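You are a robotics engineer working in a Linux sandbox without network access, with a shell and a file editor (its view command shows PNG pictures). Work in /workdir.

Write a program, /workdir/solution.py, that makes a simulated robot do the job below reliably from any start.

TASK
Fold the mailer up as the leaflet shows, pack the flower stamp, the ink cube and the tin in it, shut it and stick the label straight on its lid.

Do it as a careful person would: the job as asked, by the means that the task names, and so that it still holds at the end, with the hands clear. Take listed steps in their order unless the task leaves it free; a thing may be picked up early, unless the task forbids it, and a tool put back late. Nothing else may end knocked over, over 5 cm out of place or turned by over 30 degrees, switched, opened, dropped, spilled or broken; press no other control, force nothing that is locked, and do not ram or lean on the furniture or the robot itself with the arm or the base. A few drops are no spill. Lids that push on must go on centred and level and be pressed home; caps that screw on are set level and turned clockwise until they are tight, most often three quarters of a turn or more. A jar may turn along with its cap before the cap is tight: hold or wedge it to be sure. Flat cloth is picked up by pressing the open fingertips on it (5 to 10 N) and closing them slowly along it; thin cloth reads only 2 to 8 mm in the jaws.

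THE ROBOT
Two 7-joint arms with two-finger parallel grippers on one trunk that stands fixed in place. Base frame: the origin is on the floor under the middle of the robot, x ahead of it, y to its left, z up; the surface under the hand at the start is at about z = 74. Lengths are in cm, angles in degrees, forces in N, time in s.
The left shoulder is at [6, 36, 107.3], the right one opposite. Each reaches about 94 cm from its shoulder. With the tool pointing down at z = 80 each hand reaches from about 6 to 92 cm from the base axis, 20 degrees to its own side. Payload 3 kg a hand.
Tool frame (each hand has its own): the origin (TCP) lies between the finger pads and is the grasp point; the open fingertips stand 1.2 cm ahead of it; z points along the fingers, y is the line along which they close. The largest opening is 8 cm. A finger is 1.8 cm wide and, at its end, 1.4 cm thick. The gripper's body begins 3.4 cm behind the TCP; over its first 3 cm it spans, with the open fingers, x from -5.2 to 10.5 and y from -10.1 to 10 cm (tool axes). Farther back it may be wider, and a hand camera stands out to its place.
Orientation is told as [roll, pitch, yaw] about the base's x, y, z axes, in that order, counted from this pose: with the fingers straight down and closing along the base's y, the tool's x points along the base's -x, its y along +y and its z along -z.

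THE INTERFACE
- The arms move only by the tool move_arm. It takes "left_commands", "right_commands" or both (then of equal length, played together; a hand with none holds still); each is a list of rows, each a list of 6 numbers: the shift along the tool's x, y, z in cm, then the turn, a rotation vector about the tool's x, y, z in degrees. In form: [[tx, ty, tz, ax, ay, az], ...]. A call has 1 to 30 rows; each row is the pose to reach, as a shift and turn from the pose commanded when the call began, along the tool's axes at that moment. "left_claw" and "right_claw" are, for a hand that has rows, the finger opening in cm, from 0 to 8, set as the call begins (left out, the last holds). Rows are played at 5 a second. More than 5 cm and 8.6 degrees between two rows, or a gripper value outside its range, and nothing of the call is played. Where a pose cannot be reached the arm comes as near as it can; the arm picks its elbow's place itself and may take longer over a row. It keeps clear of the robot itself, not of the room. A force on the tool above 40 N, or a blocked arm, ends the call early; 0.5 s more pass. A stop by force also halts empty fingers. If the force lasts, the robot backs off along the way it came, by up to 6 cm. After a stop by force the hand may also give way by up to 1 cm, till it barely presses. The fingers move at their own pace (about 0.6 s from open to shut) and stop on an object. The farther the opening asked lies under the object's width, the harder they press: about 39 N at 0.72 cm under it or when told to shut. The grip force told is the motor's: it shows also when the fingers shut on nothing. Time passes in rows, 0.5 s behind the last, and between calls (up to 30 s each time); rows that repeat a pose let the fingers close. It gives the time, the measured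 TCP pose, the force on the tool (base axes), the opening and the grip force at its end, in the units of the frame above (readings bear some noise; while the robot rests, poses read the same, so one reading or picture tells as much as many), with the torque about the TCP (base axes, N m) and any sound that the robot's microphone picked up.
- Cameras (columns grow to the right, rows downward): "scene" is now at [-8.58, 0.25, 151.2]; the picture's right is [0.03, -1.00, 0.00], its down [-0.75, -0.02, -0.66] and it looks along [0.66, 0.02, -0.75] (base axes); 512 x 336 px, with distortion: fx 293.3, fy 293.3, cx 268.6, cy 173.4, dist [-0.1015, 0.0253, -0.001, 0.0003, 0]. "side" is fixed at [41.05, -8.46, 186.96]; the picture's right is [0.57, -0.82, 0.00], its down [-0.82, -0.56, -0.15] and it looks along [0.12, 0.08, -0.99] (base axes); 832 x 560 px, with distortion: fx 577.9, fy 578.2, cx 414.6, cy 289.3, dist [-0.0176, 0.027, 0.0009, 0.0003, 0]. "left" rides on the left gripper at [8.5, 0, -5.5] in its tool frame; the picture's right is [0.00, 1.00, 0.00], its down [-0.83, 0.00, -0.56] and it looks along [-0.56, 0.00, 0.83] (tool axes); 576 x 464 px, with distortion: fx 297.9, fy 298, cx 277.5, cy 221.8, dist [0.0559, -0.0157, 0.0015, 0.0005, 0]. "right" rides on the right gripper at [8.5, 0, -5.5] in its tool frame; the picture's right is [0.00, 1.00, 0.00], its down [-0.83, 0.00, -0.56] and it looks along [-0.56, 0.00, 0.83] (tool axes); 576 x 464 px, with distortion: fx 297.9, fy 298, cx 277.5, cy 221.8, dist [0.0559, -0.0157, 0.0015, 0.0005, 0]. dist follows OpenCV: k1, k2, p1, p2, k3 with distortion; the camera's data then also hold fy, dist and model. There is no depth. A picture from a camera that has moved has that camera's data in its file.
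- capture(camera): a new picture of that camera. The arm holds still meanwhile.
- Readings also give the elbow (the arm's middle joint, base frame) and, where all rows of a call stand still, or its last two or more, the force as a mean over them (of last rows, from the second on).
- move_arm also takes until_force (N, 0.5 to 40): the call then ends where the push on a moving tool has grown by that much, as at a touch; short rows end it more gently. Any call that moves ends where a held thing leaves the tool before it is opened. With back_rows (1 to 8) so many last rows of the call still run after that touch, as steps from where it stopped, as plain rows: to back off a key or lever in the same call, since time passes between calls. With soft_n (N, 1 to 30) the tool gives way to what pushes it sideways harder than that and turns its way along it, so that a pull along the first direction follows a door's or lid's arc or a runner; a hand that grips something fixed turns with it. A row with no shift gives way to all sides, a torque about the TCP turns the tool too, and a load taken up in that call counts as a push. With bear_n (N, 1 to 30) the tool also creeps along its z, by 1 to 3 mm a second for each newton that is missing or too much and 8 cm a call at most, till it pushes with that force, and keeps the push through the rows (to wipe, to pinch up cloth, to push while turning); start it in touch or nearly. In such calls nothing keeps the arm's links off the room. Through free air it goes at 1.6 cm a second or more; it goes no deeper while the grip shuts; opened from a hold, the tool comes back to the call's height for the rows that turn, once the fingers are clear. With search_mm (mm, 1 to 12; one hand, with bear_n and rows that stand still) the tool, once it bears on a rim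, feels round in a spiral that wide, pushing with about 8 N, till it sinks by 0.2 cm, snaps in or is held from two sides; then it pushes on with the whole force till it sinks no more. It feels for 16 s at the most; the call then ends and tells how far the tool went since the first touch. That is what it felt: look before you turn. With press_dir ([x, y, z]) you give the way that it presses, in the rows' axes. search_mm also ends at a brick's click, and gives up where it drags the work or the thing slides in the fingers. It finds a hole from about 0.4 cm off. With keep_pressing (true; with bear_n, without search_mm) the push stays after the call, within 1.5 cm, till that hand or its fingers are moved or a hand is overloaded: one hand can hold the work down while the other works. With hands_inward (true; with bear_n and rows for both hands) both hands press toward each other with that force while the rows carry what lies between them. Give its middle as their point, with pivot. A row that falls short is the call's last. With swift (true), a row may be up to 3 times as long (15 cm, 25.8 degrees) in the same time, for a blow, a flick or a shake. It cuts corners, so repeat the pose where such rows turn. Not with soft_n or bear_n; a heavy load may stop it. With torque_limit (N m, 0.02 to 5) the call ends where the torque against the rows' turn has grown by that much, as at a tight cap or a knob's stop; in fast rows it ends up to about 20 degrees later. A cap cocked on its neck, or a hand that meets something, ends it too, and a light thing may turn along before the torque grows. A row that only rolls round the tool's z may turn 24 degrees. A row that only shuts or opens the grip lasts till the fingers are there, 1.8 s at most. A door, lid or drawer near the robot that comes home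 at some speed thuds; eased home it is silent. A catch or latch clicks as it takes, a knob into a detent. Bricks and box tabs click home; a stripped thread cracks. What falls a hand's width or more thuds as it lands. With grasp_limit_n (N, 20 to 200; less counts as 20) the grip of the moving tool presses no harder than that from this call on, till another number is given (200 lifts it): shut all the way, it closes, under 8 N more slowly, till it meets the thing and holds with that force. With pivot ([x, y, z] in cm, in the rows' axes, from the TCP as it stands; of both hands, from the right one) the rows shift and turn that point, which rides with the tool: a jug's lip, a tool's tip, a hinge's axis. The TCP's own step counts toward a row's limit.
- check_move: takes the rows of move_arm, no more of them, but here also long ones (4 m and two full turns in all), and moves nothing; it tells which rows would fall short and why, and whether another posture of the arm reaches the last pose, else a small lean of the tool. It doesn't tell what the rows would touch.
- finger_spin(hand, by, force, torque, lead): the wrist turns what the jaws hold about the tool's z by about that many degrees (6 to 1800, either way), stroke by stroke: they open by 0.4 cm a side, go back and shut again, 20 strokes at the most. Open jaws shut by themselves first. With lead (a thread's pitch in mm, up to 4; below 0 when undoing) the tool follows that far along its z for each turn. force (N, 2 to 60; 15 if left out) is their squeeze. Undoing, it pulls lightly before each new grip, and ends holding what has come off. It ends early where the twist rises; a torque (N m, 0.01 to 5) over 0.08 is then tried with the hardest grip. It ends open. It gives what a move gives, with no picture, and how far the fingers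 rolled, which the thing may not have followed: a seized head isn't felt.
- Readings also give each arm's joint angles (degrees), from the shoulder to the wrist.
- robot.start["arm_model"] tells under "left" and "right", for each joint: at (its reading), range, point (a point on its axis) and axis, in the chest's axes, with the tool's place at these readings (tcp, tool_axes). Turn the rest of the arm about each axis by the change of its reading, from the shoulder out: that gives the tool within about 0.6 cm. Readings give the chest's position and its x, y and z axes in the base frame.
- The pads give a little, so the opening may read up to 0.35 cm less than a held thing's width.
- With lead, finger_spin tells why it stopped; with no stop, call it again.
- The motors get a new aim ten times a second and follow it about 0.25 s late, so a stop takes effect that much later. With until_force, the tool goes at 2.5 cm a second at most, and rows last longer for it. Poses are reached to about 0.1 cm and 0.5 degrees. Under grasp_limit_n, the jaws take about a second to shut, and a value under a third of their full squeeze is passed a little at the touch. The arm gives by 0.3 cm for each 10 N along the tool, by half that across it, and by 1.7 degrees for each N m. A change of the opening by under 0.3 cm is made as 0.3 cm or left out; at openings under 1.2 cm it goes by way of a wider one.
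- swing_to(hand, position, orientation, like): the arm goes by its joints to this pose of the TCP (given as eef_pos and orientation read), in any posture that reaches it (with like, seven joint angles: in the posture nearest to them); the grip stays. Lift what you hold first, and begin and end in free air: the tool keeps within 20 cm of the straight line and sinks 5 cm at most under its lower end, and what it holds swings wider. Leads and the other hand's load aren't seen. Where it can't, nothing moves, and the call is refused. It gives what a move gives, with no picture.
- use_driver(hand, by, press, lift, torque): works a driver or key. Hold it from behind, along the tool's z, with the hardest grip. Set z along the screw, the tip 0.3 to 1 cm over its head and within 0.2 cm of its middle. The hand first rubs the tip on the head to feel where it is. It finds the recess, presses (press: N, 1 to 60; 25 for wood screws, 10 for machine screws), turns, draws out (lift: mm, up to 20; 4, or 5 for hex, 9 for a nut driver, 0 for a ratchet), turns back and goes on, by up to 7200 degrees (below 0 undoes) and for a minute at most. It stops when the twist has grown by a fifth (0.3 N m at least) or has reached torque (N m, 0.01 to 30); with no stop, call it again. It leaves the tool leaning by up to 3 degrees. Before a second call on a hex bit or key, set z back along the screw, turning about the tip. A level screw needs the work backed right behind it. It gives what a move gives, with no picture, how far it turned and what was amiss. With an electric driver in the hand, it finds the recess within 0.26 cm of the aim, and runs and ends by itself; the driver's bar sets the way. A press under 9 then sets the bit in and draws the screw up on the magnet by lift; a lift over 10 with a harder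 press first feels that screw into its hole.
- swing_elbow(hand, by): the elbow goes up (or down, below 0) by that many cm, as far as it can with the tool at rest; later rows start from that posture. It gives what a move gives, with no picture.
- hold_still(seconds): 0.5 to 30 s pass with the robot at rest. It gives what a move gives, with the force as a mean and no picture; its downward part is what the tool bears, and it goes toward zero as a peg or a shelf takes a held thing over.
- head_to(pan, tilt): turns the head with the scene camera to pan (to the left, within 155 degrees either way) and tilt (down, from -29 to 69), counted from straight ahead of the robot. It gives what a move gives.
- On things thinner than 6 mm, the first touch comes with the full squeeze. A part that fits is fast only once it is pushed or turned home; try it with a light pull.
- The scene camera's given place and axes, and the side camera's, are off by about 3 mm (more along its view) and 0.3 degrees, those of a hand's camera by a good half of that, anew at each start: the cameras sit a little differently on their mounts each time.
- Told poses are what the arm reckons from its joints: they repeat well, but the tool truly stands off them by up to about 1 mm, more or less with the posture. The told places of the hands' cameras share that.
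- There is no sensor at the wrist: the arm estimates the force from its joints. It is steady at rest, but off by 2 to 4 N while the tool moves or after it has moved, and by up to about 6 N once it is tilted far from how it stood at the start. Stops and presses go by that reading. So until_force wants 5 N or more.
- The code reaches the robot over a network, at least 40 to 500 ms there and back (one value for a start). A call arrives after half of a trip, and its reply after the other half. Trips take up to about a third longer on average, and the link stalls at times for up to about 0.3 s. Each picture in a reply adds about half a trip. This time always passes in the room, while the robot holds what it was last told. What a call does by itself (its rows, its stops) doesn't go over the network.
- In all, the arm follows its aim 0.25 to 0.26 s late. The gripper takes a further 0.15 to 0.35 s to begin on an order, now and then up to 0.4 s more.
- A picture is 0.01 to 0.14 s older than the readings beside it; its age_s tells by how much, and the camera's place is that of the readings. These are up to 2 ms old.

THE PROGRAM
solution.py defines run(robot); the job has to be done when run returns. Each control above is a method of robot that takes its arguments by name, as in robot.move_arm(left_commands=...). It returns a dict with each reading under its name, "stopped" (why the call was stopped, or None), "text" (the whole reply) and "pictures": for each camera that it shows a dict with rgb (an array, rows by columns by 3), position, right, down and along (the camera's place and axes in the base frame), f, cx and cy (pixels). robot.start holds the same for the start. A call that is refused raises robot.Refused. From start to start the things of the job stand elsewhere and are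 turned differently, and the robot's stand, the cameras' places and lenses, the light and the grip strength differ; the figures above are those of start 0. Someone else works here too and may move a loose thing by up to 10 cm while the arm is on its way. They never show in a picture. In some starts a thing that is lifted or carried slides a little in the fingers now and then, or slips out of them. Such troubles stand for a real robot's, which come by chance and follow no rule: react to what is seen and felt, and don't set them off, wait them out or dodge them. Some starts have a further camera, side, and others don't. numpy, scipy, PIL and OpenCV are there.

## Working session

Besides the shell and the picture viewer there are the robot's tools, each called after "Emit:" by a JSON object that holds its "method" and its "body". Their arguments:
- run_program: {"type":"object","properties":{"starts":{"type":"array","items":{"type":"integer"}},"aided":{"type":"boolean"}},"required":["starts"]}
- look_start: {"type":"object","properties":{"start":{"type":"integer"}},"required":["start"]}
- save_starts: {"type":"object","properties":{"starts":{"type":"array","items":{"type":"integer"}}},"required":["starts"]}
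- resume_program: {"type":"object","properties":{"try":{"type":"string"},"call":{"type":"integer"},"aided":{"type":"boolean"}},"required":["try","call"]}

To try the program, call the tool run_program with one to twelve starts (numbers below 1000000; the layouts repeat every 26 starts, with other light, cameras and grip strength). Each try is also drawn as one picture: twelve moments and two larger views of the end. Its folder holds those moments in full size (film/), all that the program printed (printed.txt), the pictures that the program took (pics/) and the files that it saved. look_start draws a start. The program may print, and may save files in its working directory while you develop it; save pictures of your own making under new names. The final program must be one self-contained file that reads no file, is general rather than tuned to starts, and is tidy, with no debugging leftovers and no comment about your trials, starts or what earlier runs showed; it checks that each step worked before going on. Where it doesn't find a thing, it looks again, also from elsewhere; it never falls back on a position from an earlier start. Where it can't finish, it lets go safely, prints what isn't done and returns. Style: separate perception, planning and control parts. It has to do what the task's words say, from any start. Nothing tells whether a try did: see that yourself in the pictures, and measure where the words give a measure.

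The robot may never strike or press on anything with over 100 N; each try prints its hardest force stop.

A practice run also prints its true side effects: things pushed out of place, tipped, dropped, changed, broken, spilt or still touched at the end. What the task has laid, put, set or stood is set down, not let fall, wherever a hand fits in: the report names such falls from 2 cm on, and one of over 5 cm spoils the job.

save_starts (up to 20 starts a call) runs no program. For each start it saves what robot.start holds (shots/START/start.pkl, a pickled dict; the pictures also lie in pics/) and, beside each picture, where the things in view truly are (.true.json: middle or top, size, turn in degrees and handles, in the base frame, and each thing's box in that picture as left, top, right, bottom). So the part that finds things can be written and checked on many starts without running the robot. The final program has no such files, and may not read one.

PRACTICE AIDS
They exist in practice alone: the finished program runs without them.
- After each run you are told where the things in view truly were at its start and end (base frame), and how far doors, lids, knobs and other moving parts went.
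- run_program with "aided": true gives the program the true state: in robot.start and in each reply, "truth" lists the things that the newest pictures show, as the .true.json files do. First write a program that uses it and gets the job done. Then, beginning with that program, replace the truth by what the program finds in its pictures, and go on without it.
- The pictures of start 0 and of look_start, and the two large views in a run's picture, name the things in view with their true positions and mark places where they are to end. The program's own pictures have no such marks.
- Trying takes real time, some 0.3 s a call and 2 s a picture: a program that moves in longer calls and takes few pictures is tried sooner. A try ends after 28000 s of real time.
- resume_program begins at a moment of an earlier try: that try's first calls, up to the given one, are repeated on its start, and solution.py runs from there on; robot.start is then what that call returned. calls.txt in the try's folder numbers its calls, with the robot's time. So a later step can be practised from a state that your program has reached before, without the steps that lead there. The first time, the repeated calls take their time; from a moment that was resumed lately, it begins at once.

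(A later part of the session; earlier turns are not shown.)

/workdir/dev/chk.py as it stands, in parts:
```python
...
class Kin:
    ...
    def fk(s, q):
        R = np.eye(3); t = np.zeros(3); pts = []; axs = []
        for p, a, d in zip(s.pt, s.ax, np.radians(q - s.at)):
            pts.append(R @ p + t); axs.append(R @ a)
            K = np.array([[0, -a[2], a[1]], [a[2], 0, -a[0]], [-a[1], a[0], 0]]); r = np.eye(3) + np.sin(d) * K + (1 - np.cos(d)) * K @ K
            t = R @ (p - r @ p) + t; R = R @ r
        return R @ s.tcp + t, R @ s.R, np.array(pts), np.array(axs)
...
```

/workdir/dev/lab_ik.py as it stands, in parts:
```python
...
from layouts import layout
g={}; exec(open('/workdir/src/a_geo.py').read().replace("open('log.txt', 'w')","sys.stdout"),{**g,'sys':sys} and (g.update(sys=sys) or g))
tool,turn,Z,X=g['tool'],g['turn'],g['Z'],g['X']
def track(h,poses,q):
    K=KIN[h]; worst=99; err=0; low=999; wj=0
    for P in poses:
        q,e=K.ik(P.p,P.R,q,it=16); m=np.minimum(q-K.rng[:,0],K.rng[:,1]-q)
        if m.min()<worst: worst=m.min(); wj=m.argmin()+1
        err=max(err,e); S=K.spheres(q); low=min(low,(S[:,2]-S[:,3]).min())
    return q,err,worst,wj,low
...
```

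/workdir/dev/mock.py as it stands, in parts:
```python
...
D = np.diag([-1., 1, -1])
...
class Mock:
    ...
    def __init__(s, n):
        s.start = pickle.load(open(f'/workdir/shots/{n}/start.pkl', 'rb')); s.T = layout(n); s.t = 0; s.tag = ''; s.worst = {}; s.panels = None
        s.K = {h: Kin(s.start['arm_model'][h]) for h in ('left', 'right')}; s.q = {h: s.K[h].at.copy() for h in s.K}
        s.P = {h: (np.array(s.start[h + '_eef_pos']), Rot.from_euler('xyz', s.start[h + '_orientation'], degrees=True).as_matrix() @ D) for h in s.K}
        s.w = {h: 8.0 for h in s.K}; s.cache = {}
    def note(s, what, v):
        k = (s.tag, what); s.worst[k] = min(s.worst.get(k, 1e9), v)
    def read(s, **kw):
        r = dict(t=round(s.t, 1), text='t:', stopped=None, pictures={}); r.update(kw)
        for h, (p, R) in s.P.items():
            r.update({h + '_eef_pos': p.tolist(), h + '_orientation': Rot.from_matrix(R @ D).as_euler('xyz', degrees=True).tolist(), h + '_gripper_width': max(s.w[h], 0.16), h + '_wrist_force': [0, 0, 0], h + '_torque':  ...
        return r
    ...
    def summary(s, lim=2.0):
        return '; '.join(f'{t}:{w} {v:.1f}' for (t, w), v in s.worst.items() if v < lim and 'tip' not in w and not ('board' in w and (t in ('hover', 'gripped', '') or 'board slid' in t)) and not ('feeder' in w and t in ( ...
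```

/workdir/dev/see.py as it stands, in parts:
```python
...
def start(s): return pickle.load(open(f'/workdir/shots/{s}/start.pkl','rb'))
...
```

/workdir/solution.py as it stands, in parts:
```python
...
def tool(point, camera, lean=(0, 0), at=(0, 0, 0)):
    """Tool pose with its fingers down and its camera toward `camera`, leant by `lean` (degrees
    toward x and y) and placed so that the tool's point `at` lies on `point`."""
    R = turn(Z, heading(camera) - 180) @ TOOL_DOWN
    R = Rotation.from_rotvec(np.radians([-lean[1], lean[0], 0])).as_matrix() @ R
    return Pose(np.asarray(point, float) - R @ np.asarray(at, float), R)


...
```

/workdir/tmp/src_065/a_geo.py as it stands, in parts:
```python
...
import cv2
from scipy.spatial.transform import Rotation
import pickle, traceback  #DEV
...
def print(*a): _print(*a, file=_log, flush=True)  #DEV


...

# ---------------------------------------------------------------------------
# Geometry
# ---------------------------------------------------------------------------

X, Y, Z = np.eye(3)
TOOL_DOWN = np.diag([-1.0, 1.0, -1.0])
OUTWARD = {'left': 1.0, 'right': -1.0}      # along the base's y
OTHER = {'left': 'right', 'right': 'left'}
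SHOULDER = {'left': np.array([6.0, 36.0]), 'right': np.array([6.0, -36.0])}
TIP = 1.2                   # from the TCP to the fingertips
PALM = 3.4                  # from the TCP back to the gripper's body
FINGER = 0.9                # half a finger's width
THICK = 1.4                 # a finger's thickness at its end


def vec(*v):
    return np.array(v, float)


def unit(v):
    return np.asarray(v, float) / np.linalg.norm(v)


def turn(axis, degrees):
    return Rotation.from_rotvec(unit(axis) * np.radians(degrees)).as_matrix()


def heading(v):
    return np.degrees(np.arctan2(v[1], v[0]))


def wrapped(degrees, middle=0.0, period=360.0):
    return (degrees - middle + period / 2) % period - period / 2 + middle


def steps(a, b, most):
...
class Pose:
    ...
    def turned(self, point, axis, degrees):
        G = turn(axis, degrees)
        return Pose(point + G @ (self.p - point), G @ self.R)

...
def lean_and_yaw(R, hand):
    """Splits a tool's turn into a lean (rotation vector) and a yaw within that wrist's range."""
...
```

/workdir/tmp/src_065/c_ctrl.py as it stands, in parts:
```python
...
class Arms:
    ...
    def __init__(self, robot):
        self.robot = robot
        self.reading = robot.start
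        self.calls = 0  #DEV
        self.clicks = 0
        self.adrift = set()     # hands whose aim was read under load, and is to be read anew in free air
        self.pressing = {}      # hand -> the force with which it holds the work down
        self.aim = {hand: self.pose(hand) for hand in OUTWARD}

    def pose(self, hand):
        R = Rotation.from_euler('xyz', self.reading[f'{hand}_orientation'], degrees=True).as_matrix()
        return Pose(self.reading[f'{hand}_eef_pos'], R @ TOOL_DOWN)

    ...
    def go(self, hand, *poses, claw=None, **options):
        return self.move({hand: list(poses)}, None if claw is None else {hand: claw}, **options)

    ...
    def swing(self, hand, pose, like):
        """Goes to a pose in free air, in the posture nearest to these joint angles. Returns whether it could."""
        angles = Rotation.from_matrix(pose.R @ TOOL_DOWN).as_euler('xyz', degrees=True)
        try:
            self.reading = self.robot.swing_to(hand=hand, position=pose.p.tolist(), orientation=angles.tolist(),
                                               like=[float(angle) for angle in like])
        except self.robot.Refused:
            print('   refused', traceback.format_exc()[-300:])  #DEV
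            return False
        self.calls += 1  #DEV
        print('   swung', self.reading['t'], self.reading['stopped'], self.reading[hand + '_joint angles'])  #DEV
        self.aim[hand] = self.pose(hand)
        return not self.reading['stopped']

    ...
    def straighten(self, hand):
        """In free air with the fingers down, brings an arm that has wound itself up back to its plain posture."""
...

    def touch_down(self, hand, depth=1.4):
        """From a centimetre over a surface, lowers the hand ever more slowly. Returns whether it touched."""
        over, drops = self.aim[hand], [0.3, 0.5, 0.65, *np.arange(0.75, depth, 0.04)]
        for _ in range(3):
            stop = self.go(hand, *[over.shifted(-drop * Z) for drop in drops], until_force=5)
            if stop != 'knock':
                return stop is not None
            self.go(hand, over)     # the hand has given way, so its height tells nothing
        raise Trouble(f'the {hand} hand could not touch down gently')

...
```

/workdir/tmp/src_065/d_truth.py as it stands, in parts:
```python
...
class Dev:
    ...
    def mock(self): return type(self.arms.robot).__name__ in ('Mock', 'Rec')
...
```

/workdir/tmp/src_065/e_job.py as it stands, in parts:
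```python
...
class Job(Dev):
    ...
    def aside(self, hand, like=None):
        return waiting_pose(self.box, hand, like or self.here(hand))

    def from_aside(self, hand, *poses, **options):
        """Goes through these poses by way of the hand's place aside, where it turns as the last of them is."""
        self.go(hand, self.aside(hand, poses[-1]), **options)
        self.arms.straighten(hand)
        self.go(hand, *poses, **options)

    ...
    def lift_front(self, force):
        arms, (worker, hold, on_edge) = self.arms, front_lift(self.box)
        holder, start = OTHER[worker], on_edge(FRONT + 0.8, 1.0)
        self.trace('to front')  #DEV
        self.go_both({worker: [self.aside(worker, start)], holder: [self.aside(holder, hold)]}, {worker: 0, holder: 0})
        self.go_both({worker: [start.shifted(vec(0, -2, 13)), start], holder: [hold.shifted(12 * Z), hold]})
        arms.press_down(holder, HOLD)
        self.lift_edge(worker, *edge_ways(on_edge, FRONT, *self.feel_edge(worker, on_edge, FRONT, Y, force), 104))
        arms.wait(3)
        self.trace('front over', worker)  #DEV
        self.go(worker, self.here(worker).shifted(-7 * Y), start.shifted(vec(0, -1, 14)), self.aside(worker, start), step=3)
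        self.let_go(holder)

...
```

```bash
cd /workdir && head -8 runs/066_start0/log.txt | cut -c1-400; grep -vE "^(a|b|c|d) " runs/066_start0/log.txt | tail -32 | cut -c1-120
cat > dev/fitik.py <<'EOF'
import sys, pickle, numpy as np
sys.path.insert(0, '/workdir/dev')
from chk import *
np.set_printoptions(precision=2, suppress=True, linewidth=200)
model, rec = pickle.load(open('/workdir/runs/066_start0/rec.pkl', 'rb')); K = Kin(model['left'])
def jac(q):
    p0, R0, pts, axs = K.fk(q); return np.vstack([np.cross(axs, p0 - pts).T, 30 * axs.T])
for a, b in zip(rec, rec[1:]):
    if a[4] is None or b[4] is None or b[0] not in 'abcd': continue
    n = np.linalg.svd(jac((a[4] + b[4]) / 2))[2][-1]; n *= np.sign(n[2]); dq = b[4] - a[4]
    print(b[0], b[4].round(0), f'|dq|={np.linalg.norm(dq):.1f} null={n @ dq:.2f}', n)
EOF
python3 dev/fitik.py | awk 'NR%2==0'
```

```text
every row is in reach ['stopped', 'text', 'every row is in reach', 'pictures']
   swung 158.1 None [19.1, 9.2, 11.3, 144.0, -3.9, 26.9, 33.9]
start [  2.2 -13.2   6.1 132.9   1.6  60.2   7.4] [6.68, 35.1, 139.9]
a [  2.9 -12.6   7.3 135.    1.8  57.5   9.1] [7.01, 34.88, 139.91]
a [  3.8 -12.    8.3 137.1   2.1  54.8  10.8] [7.4, 34.69, 139.89]
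a [  4.5 -10.9   9.4 138.8   2.2  52.   12.5] [7.91, 34.51, 139.9]
a [  5.3  -9.7  10.6 140.4   2.3  49.2  14.3] [8.5, 34.2, 139.8]
a [  6.1  -8.1  11.8 141.7   2.3  46.3  16.2] [9.3, 33.9, 139.7]
every row is in reach ['stopped', 'text', 'every row is in reach', 'pictures']
   swung 158.1 None [19.1, 9.2, 11.3, 144.0, -3.9, 26.9, 33.9]
start [  2.2 -13.2   6.1 132.9   1.6  60.2   7.4] [6.68, 35.1, 139.9]
still [ 13.    9.5  17.2 144.   -6.1  27.1  35.4] [18.09, 30.71, 137.2]
still [ 13.    9.5  17.2 144.   -6.1  27.1  35.4] [18.09, 30.71, 137.2]
still [ 13.    9.5  17.2 144.   -6.1  27.1  35.4] [18.09, 30.71, 137.2]
fb [ 17.7   9.   11.  145.1  67.5  26.7  46.7] [17.8, 30.6, 137.29]
fc [ 28.6  11.8  14.  146.8  26.4   6.4 -24.2] [17.6, 27.4, 136.58]
fd [ 39.6   9.1  -8.3 144.2   3.3  26.8  28.7] [16.82, 28.6, 137.21]
elbow [108.7  35.8 -73.1 139.9  55.1  43.2  -7. ] [6.9, 14.11, 131.5]
elbow [113.6  51.  -79.1 138.3  68.   55.5 -13.9] [3.18, 9.4, 125.99]
still [113.6  50.9 -79.  138.3  67.9  55.5 -13.9] [3.18, 9.4, 125.99]
still [113.6  50.9 -79.  138.3  67.9  55.5 -13.9] [3.18, 9.4, 125.99]
still [113.6  50.9 -79.  138.3  67.9  55.5 -13.9] [3.18, 9.4, 125.99]
fb [107.   46.2 -80.9 143.8  95.5  67.7  40. ] [6.89, 11.0, 128.2]
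fc [123.9  61.1 -80.8 139.9  96.   58.7 -60. ] [-3.01, 8.01, 121.39]
fd [116.1  65.4 -83.3 137.3  77.3  67.7 -17. ] [0.59, 6.2, 119.61]
fb [108.1  52.4 -82.5 143.7  98.1  73.2  40.6] [5.78, 9.01, 125.71]
fc [125.1  69.2 -82.9 139.9  99.1  66.  -59. ] [-4.51, 6.81, 117.6]
fd [116.9  71.8 -84.9 137.2  81.   73.2 -18.3] [-0.32, 5.31, 116.5]
swing [ 19.1   9.2  11.3 144.   -3.9  26.9  33.9] [17.81, 30.19, 137.21]
fb [  8.3   9.5  20.4 145.3  65.5  25.3  47.5] [18.3, 31.29, 137.18]
fc [ 22.3  12.2  19.  147.1  19.4   6.2 -18.8] [18.21, 28.09, 136.5]
fd [ 33.    9.1  -2.  144.    0.8  27.1  30.3] [17.21, 29.09, 137.2]
fb [ 22.6   8.9   6.1 145.1  68.3  27.1  46.2] [17.71, 30.19, 137.31]
fc [ 32.   11.7  10.9 146.5  29.3   6.9 -26.7] [17.3, 27.1, 136.61]
fd [ 43.5   9.2 -12.  144.    3.6  26.9  28.2] [16.61, 28.3, 137.19]
fb [ 32.6   8.8  -3.9 145.   70.   28.4  45. ] [17.2, 29.51, 137.29]
fc [ 44.3  11.8  -0.2 145.6  37.4   8.3 -32.3] [16.39, 25.88, 136.5]
fd [ 55.5  10.  -23.4 143.8   8.4  27.6  25. ] [16.01, 27.2, 137.1]
a [  4. -12.   8. 137.   2.  55.  11.] |dq|=4.1 null=-0.16 [-0.7  -0.02  0.68 -0.    0.18  0.   -0.14]
a [  5. -10.  11. 140.   2.  49.  14.] |dq|=4.1 null=0.02 [-0.7  -0.02  0.69 -0.    0.16  0.   -0.12]
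a [  7.  -6.  13. 143.   2.  43.  18.] |dq|=4.4 null=-0.01 [-0.7  -0.02  0.7  -0.    0.13  0.   -0.09]
a [  8.  -2.  15. 144.   1.  38.  23.] |dq|=4.6 null=-0.05 [-0.7  -0.01  0.71 -0.    0.07  0.   -0.05]
a [ 10.   3.  17. 145.  -2.  32.  29.] |dq|=5.3 null=0.03 [-0.71  0.01  0.7  -0.   -0.04  0.    0.03]
a [ 13.  10.  17. 144.  -6.  27.  36.] |dq|=6.3 null=-0.08 [-0.7   0.03  0.67 -0.   -0.2   0.01  0.15]
b [ 12.   9.  18. 146.   3.  23.  39.] |dq|=6.1 null=-0.11 [-0.69  0.04  0.65  0.   -0.26 -0.    0.19]
b [ 10.   9.  20. 147.  14.  21.  41.] |dq|=6.0 null=0.04 [-0.69  0.04  0.64  0.01 -0.27 -0.02  0.2 ]
b [  8.   9.  23. 147.  27.  19.  42.] |dq|=6.7 null=-0.09 [-0.69  0.04  0.65  0.02 -0.27 -0.04  0.19]
b [  6.   9.  25. 147.  40.  19.  42.] |dq|=6.9 null=0.01 [-0.69  0.04  0.66  0.03 -0.24 -0.07  0.17]
b [  4.   9.  27. 147.  51.  20.  43.] |dq|=5.7 null=0.03 [-0.69  0.05  0.67  0.03 -0.21 -0.09  0.14]
b [  2.  10.  27. 146.  61.  23.  46.] |dq|=5.7 null=-0.13 [-0.69  0.05  0.68  0.02 -0.17 -0.1   0.11]
c [  2.  10.  28. 146.  64.  23.  43.] |dq|=5.3 null=-0.10 [-0.69  0.06  0.69  0.02 -0.15 -0.11  0.09]
c [  2.  10.  29. 146.  63.  20.  33.] |dq|=5.8 null=-0.09 [-0.69  0.06  0.69  0.02 -0.16 -0.11  0.1 ]
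c [  3.  10.  30. 146.  61.  18.  23.] |dq|=5.5 null=-0.09 [-0.69  0.06  0.68  0.03 -0.19 -0.11  0.12]
c [  4.  11.  31. 146.  58.  16.  15.] |dq|=4.8 null=-0.06 [-0.68  0.07  0.67  0.03 -0.22 -0.11  0.15]
c [  5.  11.  32. 146.  54.  13.   8.] |dq|=4.5 null=-0.08 [-0.67  0.07  0.65  0.04 -0.27 -0.11  0.19]
c [  6.  12.  33. 147.  49.  10.   0.] |dq|=4.4 null=-0.06 [-0.66  0.07  0.62  0.05 -0.33 -0.11  0.23]
c [  8.  12.  32. 147.  42.   9.  -6.] |dq|=4.7 null=-0.03 [-0.63  0.07  0.58  0.05 -0.4  -0.1   0.29]
c [ 10.  12.  30. 147.  34.   7.  -9.] |dq|=4.8 null=-0.01 [-0.6   0.06  0.53  0.05 -0.47 -0.08  0.35]
c [ 13.  12.  28. 148.  26.   6. -13.] |dq|=5.3 null=0.16 [-0.56  0.05  0.47  0.05 -0.54 -0.06  0.41]
c [ 17.  12.  23. 148.  16.   5. -16.] |dq|=6.5 null=0.15 [-0.53  0.04  0.43  0.04 -0.58 -0.04  0.44]
d [ 23.  10.  15. 147.  12.  12.  -2.] |dq|=8.8 null=-0.15 [-0.62  0.03  0.54  0.02 -0.45 -0.03  0.33]
d [ 26.  10.   9. 146.   6.  18.  11.] |dq|=7.6 null=0.03 [-0.67  0.02  0.62  0.01 -0.33 -0.02  0.24]
d [ 28.   9.   4. 145.   1.  24.  25.] |dq|=8.5 null=-0.13 [-0.69  0.01  0.65  0.   -0.26 -0.    0.19]
b [114.  51. -79. 139.  71.  56. -10.] |dq|=5.0 null=-0.85 [-0.14 -0.64  0.21  0.05 -0.45 -0.54  0.2 ]
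b [112.  49. -80. 140.  75.  56.  -2.] |dq|=4.8 null=0.47 [-0.14 -0.64  0.21  0.04 -0.42 -0.56  0.16]
b [112.  48. -80. 141.  79.  57.   6.] |dq|=4.8 null=0.50 [-0.14 -0.65  0.21  0.03 -0.4  -0.58  0.12]
b [111.  46. -80. 142.  83.  59.  15.] |dq|=4.9 null=-0.73 [-0.15 -0.66  0.22  0.02 -0.37 -0.59  0.08]
b [109.  44. -80. 142.  87.  59.  22.] |dq|=4.4 null=0.42 [-0.17 -0.66  0.23  0.01 -0.35 -0.6   0.04]
b [107.  42. -79. 143.  90.  60.  31.] |dq|=4.9 null=0.47 [-0.18 -0.66  0.24  0.   -0.33 -0.6   0.01]
b [105.  41. -79. 144.  93.  63.  40.] |dq|=4.9 null=-1.06 [-0.2  -0.66  0.25 -0.01 -0.31 -0.6  -0.02]
c [107.  41. -79. 143.  93.  61.  28.] |dq|=5.6 null=0.37 [-0.2  -0.66  0.25 -0.01 -0.31 -0.6  -0.03]
c [110.  43. -79. 143.  94.  60.  18.] |dq|=5.5 null=-1.20 [-0.2  -0.66  0.25 -0.01 -0.31 -0.6  -0.03]
c [112.  43. -79. 143.  94.  58.   7.] |dq|=5.5 null=0.43 [-0.19 -0.67  0.24 -0.01 -0.3  -0.6  -0.04]
c [114.  45. -79. 143.  94.  56.  -3.] |dq|=5.5 null=0.29 [-0.19 -0.67  0.24 -0.01 -0.3  -0.61 -0.04]
c [115.  46. -79. 142.  94.  56. -15.] |dq|=6.4 null=-1.07 [-0.19 -0.67  0.24 -0.01 -0.31 -0.61 -0.04]
c [117.  47. -79. 142.  93.  54. -24.] |dq|=5.5 null=0.47 [-0.19 -0.67  0.24 -0.01 -0.31 -0.61 -0.04]
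c [118.  49. -79. 141.  93.  53. -35.] |dq|=5.2 null=0.37 [-0.18 -0.67  0.24 -0.01 -0.31 -0.61 -0.04]
c [120.  50. -78. 141.  92.  53. -45.] |dq|=5.0 null=-0.97 [-0.18 -0.67  0.24 -0.01 -0.32 -0.6  -0.03]
c [121.  51. -78. 140.  92.  51. -55.] |dq|=5.2 null=0.43 [-0.18 -0.66  0.24 -0.01 -0.32 -0.6  -0.02]
d [121.  53. -79. 140.  88.  52. -54.] |dq|=7.3 null=0.48 [-0.17 -0.66  0.24  0.   -0.34 -0.6   0.  ]
d [119.  54. -80. 139.  82.  55. -40.] |dq|=7.3 null=0.53 [-0.15 -0.66  0.22  0.02 -0.37 -0.59  0.07]
d [117.  56. -81. 139.  77.  58. -28.] |dq|=6.7 null=0.45 [-0.13 -0.66  0.2   0.03 -0.4  -0.58  0.11]
d [115.  59. -82. 138.  74.  62. -16.] |dq|=6.7 null=-1.17 [-0.11 -0.66  0.19  0.04 -0.42 -0.57  0.15]
```

```bash
cd /workdir && python3 - <<'EOF'
import pickle
st = pickle.load(open('shots/4/start.pkl','rb'))
print({k: (v if k not in ('pictures','text') else '..') for k, v in st.items()})
EOF
grep -n "straighten\|from_aside" src/*.py | cut -c1-170
```

```text
{'stopped': None, 'text': '..', 't': 0.0, 'left_eef_pos': [62.17, 30.89, 99.45], 'left_orientation': [0.0, 0.1, 0.0], 'left_wrist_force': [0.0, 0.0, 0.0], 'left_torque': [0.0, 0.0, 0.0], 'left_gripper_width': 8.01, 'left_finger_force': 0.1, 'left_joint angles': [5.4, 7.7, -0.2, 120.6, 0.0, 51.7, 5.2], 'left_elbow': [18.31, 34.89, 137.5], 'right_eef_pos': [54.02, -25.89, 103.31], 'right_orientation': [-0.1, -0.1, 0.1], 'right_wrist_force': [0.0, 0.0, 0.0], 'right_torque': [0.0, 0.0, 0.0], 'right_gripper_width': 8.01, 'right_finger_force': 0.1, 'right_joint angles': [6.0, -7.2, 5.7, 132.8, 0.7, 54.3, 11.2], 'right_elbow': [10.1, -34.71, 139.7], 'chest position': [0.01, 0.0, 107.3], 'chest axes': [[1.0, 0.0004, 0.0], [-0.0004, 1.0, 0.0], [0.0, 0.0, 1.0]], 'head pan, tilt': [-5.8, 46.8], 'pictures': '..', 'arm_model':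 {'left': {'at': [5.45, 7.69, -0.24, 120.64, 0.0, 51.73, 5.17], 'range': [[-164.0, 164.0], [-99.0, 99.0], [-164.0, 164.0], [6.0, 174.0], [-164.0, 164.0], [-33.0, 179.0], [-209.0, 119.0]], 'point': [[6.0, 36.0, 0.0], [6.0, 36.0, 0.0], [10.21, 35.6, 31.32], [18.35, 34.86, 30.21], [53.45, 31.67, 12.87], [53.45, 31.67, 12.87], [62.2, 30.87, 2.16]], 'axis': [[0.0, 0.0, -1.0], [0.0949, 0.9955, 0.0], [-0.1332, 0.0127, -0.991], [0.0908, 0.9959, 0.0006], [-0.7813, 0.0709, 0.6201], [0.0908, 0.9959, 0.0006], [0.0009, -0.0007, 1.0]], 'slides': [False, False, False, False, False, False, False], 'tcp': [62.19, 30.88, -7.84], 'tool_axes': [[-1.0, 0.0007, 0.0009], [0.0007, 1.0, 0.0007], [-0.0009, 0.0007, -1.0]]}, 'right': {'at': [6.04, -7.21, 5.73, 132.82, 0.74, 54.33, 11.2], 'range': [[-164.0, 164.0], [-99.0, 99.0], [-164.0, 164.0], [6.0, 174.0], [-164.0, 164.0], [-33.0, 179.0], [-209.0, 119.0]], 'point': [[6.0, -36.0, 0.0], [6.0, -36.0, 0.0], [2.05, -36.42, 31.35], [10.07, -34.74, 32.38], [45.37, -27.61, 16.71], [45.37, -27.61, 16.71], [54.01, -25.91, 6.01]], 'axis': [[0.0, 0.0, 1.0], [-0.1053, 0.9944, 0.0], [-0.1249, -0.0132, 0.9921], [-0.2033, 0.979, -0.0125], [0.7972, 0.158, -0.5827], [-0.1959, 0.9806, -0.002], [0.0009, -0.0019, -1.0]], 'slides': [False, False, False, False, False, False, False], 'tcp': [54.02, -25.93, -3.99], 'tool_axes': [[-1.0, -0.0017, -0.0009], [-0.0017, 1.0, -0.0019], [0.0009, -0.0019, -1.0]]}}}
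src/c_ctrl.py:135:    def straighten(self, hand):
src/e_job.py:34:    def from_aside(self, hand, *poses, **options):
src/e_job.py:37:        self.arms.straighten(hand)
src/e_job.py:154:            self.from_aside(hand, hold.shifted(12 * Z), hold, claw=5.5)
src/e_job.py:161:            self.from_aside(hand, hold.shifted(vec(SIDE[hand] * 3, -3, 7)), hold, claw=0)
src/e_job.py:178:        self.from_aside(hand, outside, grip.shifted(6 * Z), grip, claw=4)
src/e_job.py:256:        self.from_aside('right', over.backed(9), over.backed(4), claw=6)
src/e_job.py:299:        self.from_aside('left', hold.shifted(14 * Z), hold, claw=0)
src/e_job.py:326:        self.from_aside('right', start.shifted(9 * Z), start, claw=0)
src/e_job.py:339:        self.from_aside('right', self.aside('right', start).shifted(4 * Z), start.shifted(vec(8, -2, 15)), start.shifted(12 * Z), start, claw=0)
src/e_job.py:370:        self.from_aside(hand, back.shifted(vec(s * 4, -1, 11)), back.shifted(vec(s * 3, 0, 4)), claw=EAR_OPENING)
src/e_job.py:534:            self.arms.straighten('left')
src/e_job.py:619:        self.from_aside(hand, start.shifted(vec(s * 5, -2, 8)), start.shifted(s * 4 * X), start, claw=0)
src/e_job.py:641:        self.from_aside('left', start.shifted(vec(-14, -3, 5)), start.shifted(5 * Z), start, claw=0)
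src/e_job.py:689:            self.arms.straighten('right')
src/e_job.py:740:        self.from_aside(other, pin.shifted(vec(s * 12, 3, 6)), pin, claw=0)
```

```bash
cd /workdir && python3 - <<'EOF'
s = open('src/a_geo.py').read()
s = s.replace("from scipy.spatial.transform import Rotation", "from scipy.optimize import least_squares\nfrom scipy.spatial.transform import Rotation")
open('src/a_geo.py', 'w').write(s)
s = open('src/bc_plan.py').read()
s += '''

# ---------------------------------------------------------------------------
# Planning: the arms' postures
# ---------------------------------------------------------------------------

class Limb:
    """One arm's joints, as the robot tells them at the start."""

    def __init__(self, start, hand):
        self.hand, self.model = hand, start['arm_model'][hand]
        self.chest = Pose(start['chest position'], np.transpose(start['chest axes']))

    def forward(self, joints):
        """The tool's pose, and the spread: the degrees by which the elbow is swung outward from its highest place."""
        model, link, points = self.model, self.chest, []
        for point, axis, angle in zip(np.array(model['point']), model['axis'], np.subtract(joints, model['at'])):
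            points.append(link @ point)
            link = link @ Pose().turned(point, axis, angle)
        elbow, along = points[3] - points[0], unit(points[4] - points[0])
        across = unit(np.cross(Z, along))
        spread = OUTWARD[self.hand] * heading((elbow @ np.cross(along, across), elbow @ across))
        return link @ Pose(model['tcp'], np.transpose(model['tool_axes'])), spread

    def posture(self, pose, spread):
        """The joint angles that reach a pose with the fingers about down, at that spread and with the wrist unwound."""
        def misfit(joints):
            reached, its_spread = self.forward(joints)
            return [*reached.p - pose.p, *30 * (reached.R - pose.R).ravel(), 0.1 * (its_spread - spread)]

        sign, (low, high) = OUTWARD[self.hand], np.transpose(self.model['range'])
        toward = -sign * heading(pose.p[:2] - SHOULDER[self.hand])
        plain = toward - spread, 20, spread, 135, -spread, 50, toward + sign * lean_and_yaw(pose.R, self.hand)[1] + spread / 2
        return least_squares(misfit, np.clip(plain, low + 2, high - 2), bounds=(low + 1, high - 1), max_nfev=30).x
'''
open('src/bc_plan.py', 'w').write(s)
s = open('src/c_ctrl.py').read()
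a = s.index("    def straighten(self, hand):"); b = s.index("    def touch_down")
s = s[:a] + '''    def set_elbow(self, hand, spread):
        """In free air, gives an arm the posture to begin a step from. Left to itself, the elbow drifts."""
        joints = self.limbs[hand].posture(self.aim[hand], spread)
        if type(self.robot).__name__ == 'Mock': joints = self.limbs[hand].posture(self.aim[hand], self.robot.segment(hand, spread))  #DEV
        if np.abs(joints - self.reading[f'{hand}_joint angles']).max() > 10:
            self.swing(hand, self.aim[hand], joints)

''' + s[b:]
s = s.replace("        self.aim = {hand: self.pose(hand) for hand in OUTWARD}\n", "        self.aim = {hand: self.pose(hand) for hand in OUTWARD}\n        self.limbs = {hand: Limb(robot.start, hand) for hand in OUTWARD}\n")
s = s.replace("print('   swung', self.reading['t'], self.reading['stopped'], self.reading[hand + '_joint angles'])  #DEV", "type(self.robot).__name__ == 'Mock' or print('   swung', self.reading['t'], hand[0], self.reading['stopped'], np.int32(like), np.int32(self.reading[hand + '_joint angles']))  #DEV")
open('src/c_ctrl.py', 'w').write(s)
s = open('src/e_job.py').read()
s = s.replace('''    def from_aside(self, hand, *poses, **options):
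        """Goes through these poses by way of the hand's place aside, where it turns as the last of them is."""
        self.go(hand, self.aside(hand, poses[-1]), **options)
        self.arms.straighten(hand)
''', '''    def from_aside(self, hand, *poses, spread=30, **options):
        """Goes through these poses by way of the hand's place aside, where it turns as the last of them is."""
        self.go(hand, self.aside(hand, poses[-1]), **options)
        self.arms.set_elbow(hand, spread)
''')
s = s.replace("self.arms.straighten('left')", "self.arms.set_elbow('left', 30)").replace("self.arms.straighten('right')", "self.arms.set_elbow('right', 0)")
s = s.replace('''{worker: 0, holder: 0})
''', '''{worker: 0, holder: 0})
        arms.set_elbow(worker, 30)
        arms.set_elbow(holder, 30)
''')
open('src/e_job.py', 'w').write(s)
s = open('dev/mock.py').read()
s = s.replace("    def note(s, what, v):\n        k = (s.tag, what); s.worst[k] = min(s.worst.get(k, 1e9), v)\n", '''    seg = None
    def segment(s, hand, spread):
        f = sys._getframe(2)
        if f.f_code.co_name == 'from_aside': f = f.f_back
        name = f.f_code.co_name
        if name == 'lift_front': name += '.w' if hand == f.f_locals['worker'] else '.h'
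        if name == 'take_front': name += str(f.f_locals['lean'])
        s.seg = {**(s.seg or {}), hand[0]: name + '.' + hand[0]}
        return float(os.environ.get('TILT', spread))
    def note(s, what, v):
        k = (s.tag, what); s.worst[k] = min(s.worst.get(k, 1e9), v)
        if s.seg and (what[1] == '.' or what in ('arms', 'hands')):
            k = (s.seg.get(what[0], '-'), what[2:]) if what[1] == '.' else (s.seg.get('l', '') + '+' + s.seg.get('r', ''), what)
            s.segs[k] = min(s.segs.get(k, (1e9, '')), (v, s.tag))
''').replace("s.cache = {}\n", "s.cache = {}; s.segs = {}\n")
s = s.replace("s.note(h[0] + '.flip', 2 + s.q[h][5] / 8 if s.q[h][5] < 0 else 9)", "s.note(h[0] + '.flip', s.q[h][5] / 5)")
s = s.replace("s.q[hand], e = s.K[hand].track(*s.P[hand], q); s.t += 4", "s.q[hand], e = s.K[hand].track(*s.P[hand], q); s.q[hand], e = s.K[hand].track(*s.P[hand], s.q[hand]); s.t += 4")
open('dev/mock.py', 'w').write(s)
open('dev/runmock.py', 'w').write('''import sys, os, pickle; sys.path.insert(0, '/workdir/dev'); os.chdir('/workdir/tmp')
from mock import Mock
from multiprocessing import Pool
SRC = open('/workdir/solution.py').read().replace("open('log.txt', 'w')", "__import__('sys').stdout")
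def one(n):
    g = {}; exec(SRC, g)
    m = Mock(n); g['run'](m); return n, f"{n} ({m.T['mailer']['yaw']:.0f}) t={m.t:.0f} " + m.summary(float(os.environ.get('LIM', 2))), m.segs
if __name__ == '__main__':
    R = Pool(2).map(one, [int(a) for a in sys.argv[1:]] or range(26), 1)
    if os.environ.get('OUT'): pickle.dump({n: g for n, _, g in R}, open(os.environ['OUT'], 'wb'))
    else:
        for r in R: print(r[1])
''')
EOF
./build all; time Q=1 TILT=35 OMP_NUM_THREADS=1 LIM=1.3 python3 dev/runmock.py 9 > tmp/o.txt;  awk 'NR%3==0' tmp/o.txt | cut -c1-100 | paste - - ; tail -1 tmp/o.txt
```

```text
64 64 r [ 154  -44 -119  140  -75   30   70] tilt 38	94 pinched r [ 161  -42 -120  135  -65   39  -24] tilt 36
124 placed r [ 159  -42 -132  140  -79   12    5] tilt 31	205 B88 r [ 163  -98  -94   73  -55  108 -117] tilt 92
254 deep back ear l [ 163  -51 -118  128   88  -29  -88] tilt 44	272 deep front ear l [ 99  40 -55 135  84  44 -11] tilt -33
306 64 l [ 92  28 -60 149  60  28 -20] tilt -25	316 inner up l [101  23 -70 151  49  30 -12] tilt -23
329 free l [118   2 -95 154  52  27 -23] tilt -3	339 down l [ 163  -32 -134  138  -52   28   73] tilt 23
353 rocked 6 l [ 163  -34 -135  137  -58   34   77] tilt 24	361 released l [ 77 -34 -72 147 -41  52  37] tilt 33
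392 wall held l [ 125  -38 -131  163  -39  -15  -49] tilt 33	414 back ear back r [ -9  45  36 135 -51  -9   2] tilt 27
432 front ear back r [ 14  33  26 131 -35  12  89] tilt 14	451 behind r [ -5  28  29 142 -47  18  67] tilt 14
462 pinched r [ -1  28  36 135 -40  26  68] tilt 17	477 raised 90 r [-18  47  54 140  -4  -8  24] tilt 39
486 rolled r [ 35  30   8 127 -11  22  54] tilt 5	497 rocked -6 r [ 36  31   8 127 -11  22  54] tilt 4
516 wall taken r [ -8  43  52 124 -56  40  83] tilt 33	529 gripped l [ 135  -31 -144  137  -49   23   49] tilt 18
552 hover l [ 54  18 -44 153  45  18 -26] tilt -13	564 opened l [ 76  27 -34 144  50  19  -2] tilt -15
585 beside l [  85  -61 -104  155  -90   58   57] tilt 61	608 slid r [-77  28 100 141 -37  51  50] tilt 29
642 wing 155 r [-41  91  66 131 -36  -3  19] tilt 85	667 to wing l [ 76 -36 -63 142 -37  62 -51] tilt 36
719 wall held r [  9  34  26 145 -28 -27 -18] tilt 16	731 on edge l [ 84 -23 -55 150 -36  41 -32] tilt 20
741 lower l [111   9 -73 155  23  25 -74] tilt -9	744 lower l [ 99  13 -56 156  37  19 -82] tilt -12
759 lid pressed r [-15  43  49 132 -53   6 -15] tilt 33	779 at label l [ 67  56  -5  74 -64  50  25] tilt -5
791 over lid l [  56    7  -17  146 -119   32   62] tilt -2	819 drawn l [  62    9  -12  154 -117   41   73] tilt -2
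857 dabbed r [ 31  30  18 120 -18  31  64] tilt 10	
9 (-64) t=859 to front:r.speed -1.0; to front:r.j1 0.0; edge beyond 0.05 floor 0.08:r.j1 0.3; 64:r.j1 0.6; behind:r.j1 0.4; to pinch:r.j1 0.0; pinched:r.j1 0.0; placed:r.j1 0.5; unpressed:r.j1 1.0; down:r.j1 0.4; down:l.j1 0.1; to deep front:r.speed 0.9; to deep front:r.j1 1.1; to deep back:r.reach -1.7; to deep back:r.j1 0.0; B88:r.j2 0.7; deep back:r.reach 0.4; deep back:r.j2 0.4; deep back:r.j1 0.1; away:l.flip -0.2; at back ear:l.flip -5.8; at back ear:l.speed -6.0; at back ear:l.reach -1.1; at back ear:l.j1 0.0; deep back ear:l.flip -5.8; deep back ear:l.reach 0.4; deep back ear:l.j1 0.0; back ear back:l.flip 1.1; free:l.flip 0.3; raised 90:l.flip 0.5; raised 90:l.speed 0.4; raised 90:l.j1 0.2; upright:l.j1 0.3; rolled:l.j1 0.1; pressed:l.j1 0.1; rocked 6:l.j1 0.4; released:l.flip -2.0; released:l.j4 0.6; wall taken:l.speed 0.2; slid:l.flip -3.2; slid:l.j4 0.5; wall held:r.flip 0.1; at back ear:r.flip -2.4; deep back ear:r.flip -2.4; back ear back:r.flip -1.4; free:r.flip -1.9; raised 90:r.flip -1.4; beside:l.speed -0.8; beside:l.j1 0.0; opened:l.speed 0.8; opened:l.j1 0.8; to ink cube:l.speed -3.7; to wing:r.flip -1.3; wing 155:r.flip -6.4; wing 155:r.speed -4.2; wing 155:r.reach -5.9; wing 155:l.flip -2.0; wing 155:l.j4 0.6; wing done:r.flip -6.4; wing done:r.speed -2.6; wing done:r.reach -10.3; wing 155:r.j6 0.5; wing done:r.j6 0.5; lower:r.flip -5.3; lid 86:l.speed -2.1; laid:hands 1.1
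real	0m9.470s
user	0m8.968s
sys	0m0.461s
```

```bash
cd /workdir && python3 - <<'EOF'
s = open('src/bc_plan.py').read()
a = s.index("        def misfit(joints):")
s = s[:a] + '''        def misfit(change):
            reached, its_spread = self.forward(plain + change)
            return [*reached.p - pose.p, *30 * (reached.R - pose.R).ravel(), 0.1 * (its_spread - spread)]

        sign, (low, high) = OUTWARD[self.hand], np.transpose(self.model['range'])
        toward = -sign * heading(pose.p[:2] - SHOULDER[self.hand])
        roll = toward + sign * lean_and_yaw(pose.R, self.hand)[1] + spread / 2
        plain = np.clip((toward - spread, 20, spread, 135, -spread, 50, roll), low + 2, high - 2)
        return plain + least_squares(misfit, np.zeros(7), bounds=(low + 1 - plain, high - 1 - plain), max_nfev=30).x
'''
open('src/bc_plan.py', 'w').write(s)
EOF
./build all; time Q=1 TILT=35 OMP_NUM_THREADS=1 LIM=1.3 python3 dev/runmock.py 9 > tmp/o.txt;  awk 'NR%6==0' tmp/o.txt | cut -c1-100 | paste - - 
for t in -20 0 15 30 45 60; do OUT=/workdir/tmp/tilt$t.pkl TILT=$t OMP_NUM_THREADS=1 python3 dev/runmock.py > /dev/null; done; ls tmp/tilt*
```

```text
94 pinched r [ 161  -42 -120  135  -65   39  -24] tilt 36	205 B88 r [ 163  -98  -94   73  -55  108 -117] tilt 92
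272 deep front ear l [ 99  40 -55 135  84  44 -11] tilt -33	316 inner up l [101  23 -70 151  49  30 -12] tilt -23
339 down l [ 163  -32 -134  138  -52   28   73] tilt 23	361 released l [ 77 -34 -72 147 -41  52  37] tilt 33
410 back ear back r [ 146  -67 -123  128  -95   16   28] tilt 56	447 behind r [ 139  -53 -118  138  -81   45   84] tilt 47
473 raised 90 r [ 132  -98 -108  131 -105   42   84] tilt 94	493 rocked -6 r [ 153  -84 -104  120  -92   74   93] tilt 79
525 gripped l [ 135  -31 -144  137  -49   23   49] tilt 18	560 opened l [ 76  27 -34 144  50  19  -2] tilt -15
608 slid r [107 -44 -81 139 -51  61  60] tilt 45	671 to wing l [ 76 -36 -63 142 -37  62 -51] tilt 36
735 on edge l [ 84 -23 -55 150 -36  41 -32] tilt 20	748 lower l [ 99  13 -56 156  37  19 -82] tilt -12
787 at label l [ 67  56  -5  74 -64  50  25] tilt -5	827 drawn l [  62    9  -12  154 -117   41   73] tilt -2
Still running in the background as job /tmp/bash_jobs.1000/989f5ca27551 (pid 12586).
real	0m9.317s
user	0m8.938s
sys	0m0.383s
```

```bash
cd /workdir && kill -- -$(cat /tmp/bash_jobs.1000/989f5ca27551/pid); cat > tmp/t1.py <<'EOF'
import pickle, os
os.chdir('/workdir/tmp')
exec(open('/workdir/solution.py').read().replace("open('log.txt', 'w')", "__import__('sys').stdout"))
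st = pickle.load(open('/workdir/shots/9/start.pkl', 'rb'))
for h in OUTWARD:
    L = Limb(st, h)
    print(L.forward(st[h + '_joint angles'])[0].p, st[h + '_eef_pos'], L.forward(st[h + '_joint angles'])[1], st[h + '_joint angles'])
    for y in (22, 36):
      for sp in (-20, 0, 15, 35, 60):
        q = L.posture(tool((48, y * OUTWARD[h], 96), -X), sp); print(h, sp, q.round(), L.forward(q)[0].p, L.forward(q)[1])
EOF
python3 tmp/t1.py
```

```text
[ 40.7   38.   101.83] [40.72, 37.96, 101.86] -1.985510530327876 [-6.4, -32.4, 3.2, 158.3, 2.1, 54.1, -4.8]
left -20 [-49. -21.  68. 145.  27.  46.  -2.] [48. 22. 96.] -19.999999999896993
left 0 [ 18.  -8.   0. 146.   0.  42.  18.] [48. 22. 96.] -8.748553937727016e-09
left 15 [ 79. -17. -62. 145. -21.  44.  34.] [48. 22. 96.] 15.000000000196248
left 35 [ 96. -35. -77. 143. -43.  54.  50.] [48. 22. 96.] 34.9999999998867
left 60 [-77.  59. 100. 141. -62.  72.  62.] [48. 22. 96.] 59.99999999949214
left -20 [-58. -22.  60. 149.  27.  46. -20.] [48. 36. 96.] -20.000000000093046
left 0 [  0. -12.   0. 150.   0.  42.   0.] [48. 36. 96.] 1.7672896617592936e-08
left 15 [ 50. -19. -52. 150. -21.  44.  15.] [48. 36. 96.] 15.000000000489694
left 35 [ 71. -36. -72. 147. -43.  54.  32.] [48. 36. 96.] 35.00000000011771
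left 60 [-99.  59. 102. 145. -62.  72.  44.] [48. 36. 96.] 60.00000000045409
[51.64 -9.34 98.85] [51.63, -9.34, 98.88] 0.19491151192064593 [25.7, 2.5, 4.6, 128.5, -0.3, 48.9, 30.4]
right -20 [-49. -21.  68. 145.  27.  46.  -2.] [ 48. -22.  96.] -20.000000000096115
right 0 [ 18.  -8.  -0. 146.  -0.  42.  18.] [ 48. -22.  96.] 1.1094125299925364e-08
right 15 [ 79. -17. -62. 146. -21.  45.  34.] [ 48. -22.  96.] 15.000000000261673
right 35 [ 96. -35. -77. 143. -43.  54.  50.] [ 48. -22.  96.] 34.999999999391214
right 60 [-77.  59. 100. 141. -62.  72.  62.] [ 48. -22.  96.] 59.999999999561375
right -20 [-58. -22.  60. 149.  27.  46. -20.] [ 48. -36.  96.] -19.999999999898904
right 0 [  0. -12.  -0. 150.  -0.  42.   0.] [ 48. -36.  96.] -7.83201707086416e-09
right 15 [ 50. -19. -51. 150. -21.  44.  15.] [ 48. -36.  96.] 15.000000001126338
right 35 [ 71. -36. -72. 147. -43.  54.  32.] [ 48. -36.  96.] 34.99999999880717
right 60 [-100.   59.  103.  145.  -62.   72.   44.] [ 48. -36.  96.] 59.99999999990688
```

```bash
cd /workdir && python3 - <<'EOF'
s = open('src/bc_plan.py').read()
s = s.replace("        plain = np.clip((toward - spread, 20, spread, 135, -spread, 50, roll), low + 2, high - 2)\n", "        twist = 85 * np.sign(spread)\n        plain = np.clip((toward - twist, abs(spread), twist, 140, -spread, 50, roll), low + 2, high - 2)\n")
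open('src/bc_plan.py', 'w').write(s)
EOF
./build all; python3 tmp/t1.py | head -11
cat > dev/tilts.py <<'EOF'
import pickle, sys, numpy as np
T = [int(a) for a in sys.argv[1:]]; D = {t: pickle.load(open(f'/workdir/tmp/tilt{t}.pkl', 'rb')) for t in T}
segs = list(dict.fromkeys(k[0] for d in D.values() for g in d.values() for k in g))
for seg in segs:
    row = []
    for t in T:
        W = {}
        for n, g in D[t].items():
            for (sg, what), (v, tag) in g.items():
                if sg == seg and what not in ('tip', 'table', 'board', 'hands'): W.setdefault(what, []).append(v)
        row.append(' '.join(f'{w[:5]}{min(v):.1f}x{sum(x < 1.5 for x in v)}' for w, v in W.items() if min(v) < 1.5 or (w == 'arms' and min(v) < 4)) or 'ok')
    if '+' not in seg or set(row) != {'ok'}: print(seg, '\n   ' + '\n   '.join(f'{t}: {r}' for t, r in zip(T, row)) if '+' not in seg else ' | '.join(row))
EOF
(for t in -20 0 20 35 50; do OUT=/workdir/tmp/tilt$t.pkl TILT=$t OMP_NUM_THREADS=1 python3 dev/runmock.py > /dev/null; done; python3 dev/tilts.py -20 0 20 35 50 > tmp/o.txt) ; wc tmp/o.txt
```

```text
[ 40.7   38.   101.83] [40.72, 37.96, 101.86] -1.985510530327876 [-6.4, -32.4, 3.2, 158.3, 2.1, 54.1, -4.8]
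left -20 [ 131.   21. -112.  145.   27.   46.   -2.] [48. 22. 96.] -20.000000001545775
left 0 [ 18.  -8.   0. 146.   0.  42.  18.] [48. 22. 96.] -4.2508858764922925e-09
left 15 [-101.   17.  118.  145.  -21.   44.   34.] [48. 22. 96.] 15.000000000845043
left 35 [-84.  35. 103. 143. -43.  54.  50.] [48. 22. 96.] 35.00000000083158
left 60 [-77.  59. 100. 141. -62.  72.  62.] [48. 22. 96.] 60.00000000071735
left -20 [ 122.   22. -120.  149.   27.   46.  -20.] [48. 36. 96.] -20.00000000000123
left 0 [  0. -12.   0. 150.   0.  42.   0.] [48. 36. 96.] -5.5414956696692745e-09
left 15 [-130.   19.  128.  150.  -21.   44.   15.] [48. 36. 96.] 15.000000001926654
left 35 [-109.   36.  108.  147.  -43.   54.   32.] [48. 36. 96.] 35.0000000008117
left 60 [-99.  59. 102. 145. -62.  72.  44.] [48. 36. 96.] 59.99999999870091
 155  553 4993 tmp/o.txtTraceback (most recent call last):
  File "/workdir/tmp/t1.py", line 7, in <module>
    print(L.forward(st[h + '_joint angles'])[0].p, st[h + '_eef_pos'], L.forward(st[h + '_joint angles'])[1], st[h + '_joint angles'])
    ~~~~~^^^^^^^^^^^^^^^^^^^^^^^^^^^^^^^^^^^^^^^^^^^^^^^^^^^^^^^^^^^^^^^^^^^^^^^^^^^^^^^^^^^^^^^^^^^^^^^^^^^^^^^^^^^^^^^^^^^^^^^^^^^^^
  File "<string>", line 12, in print
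BrokenPipeError: [Errno 32] Broken pipe
Exception ignored on flushing sys.stdout:
BrokenPipeError: [Errno 32] Broken pipe
```

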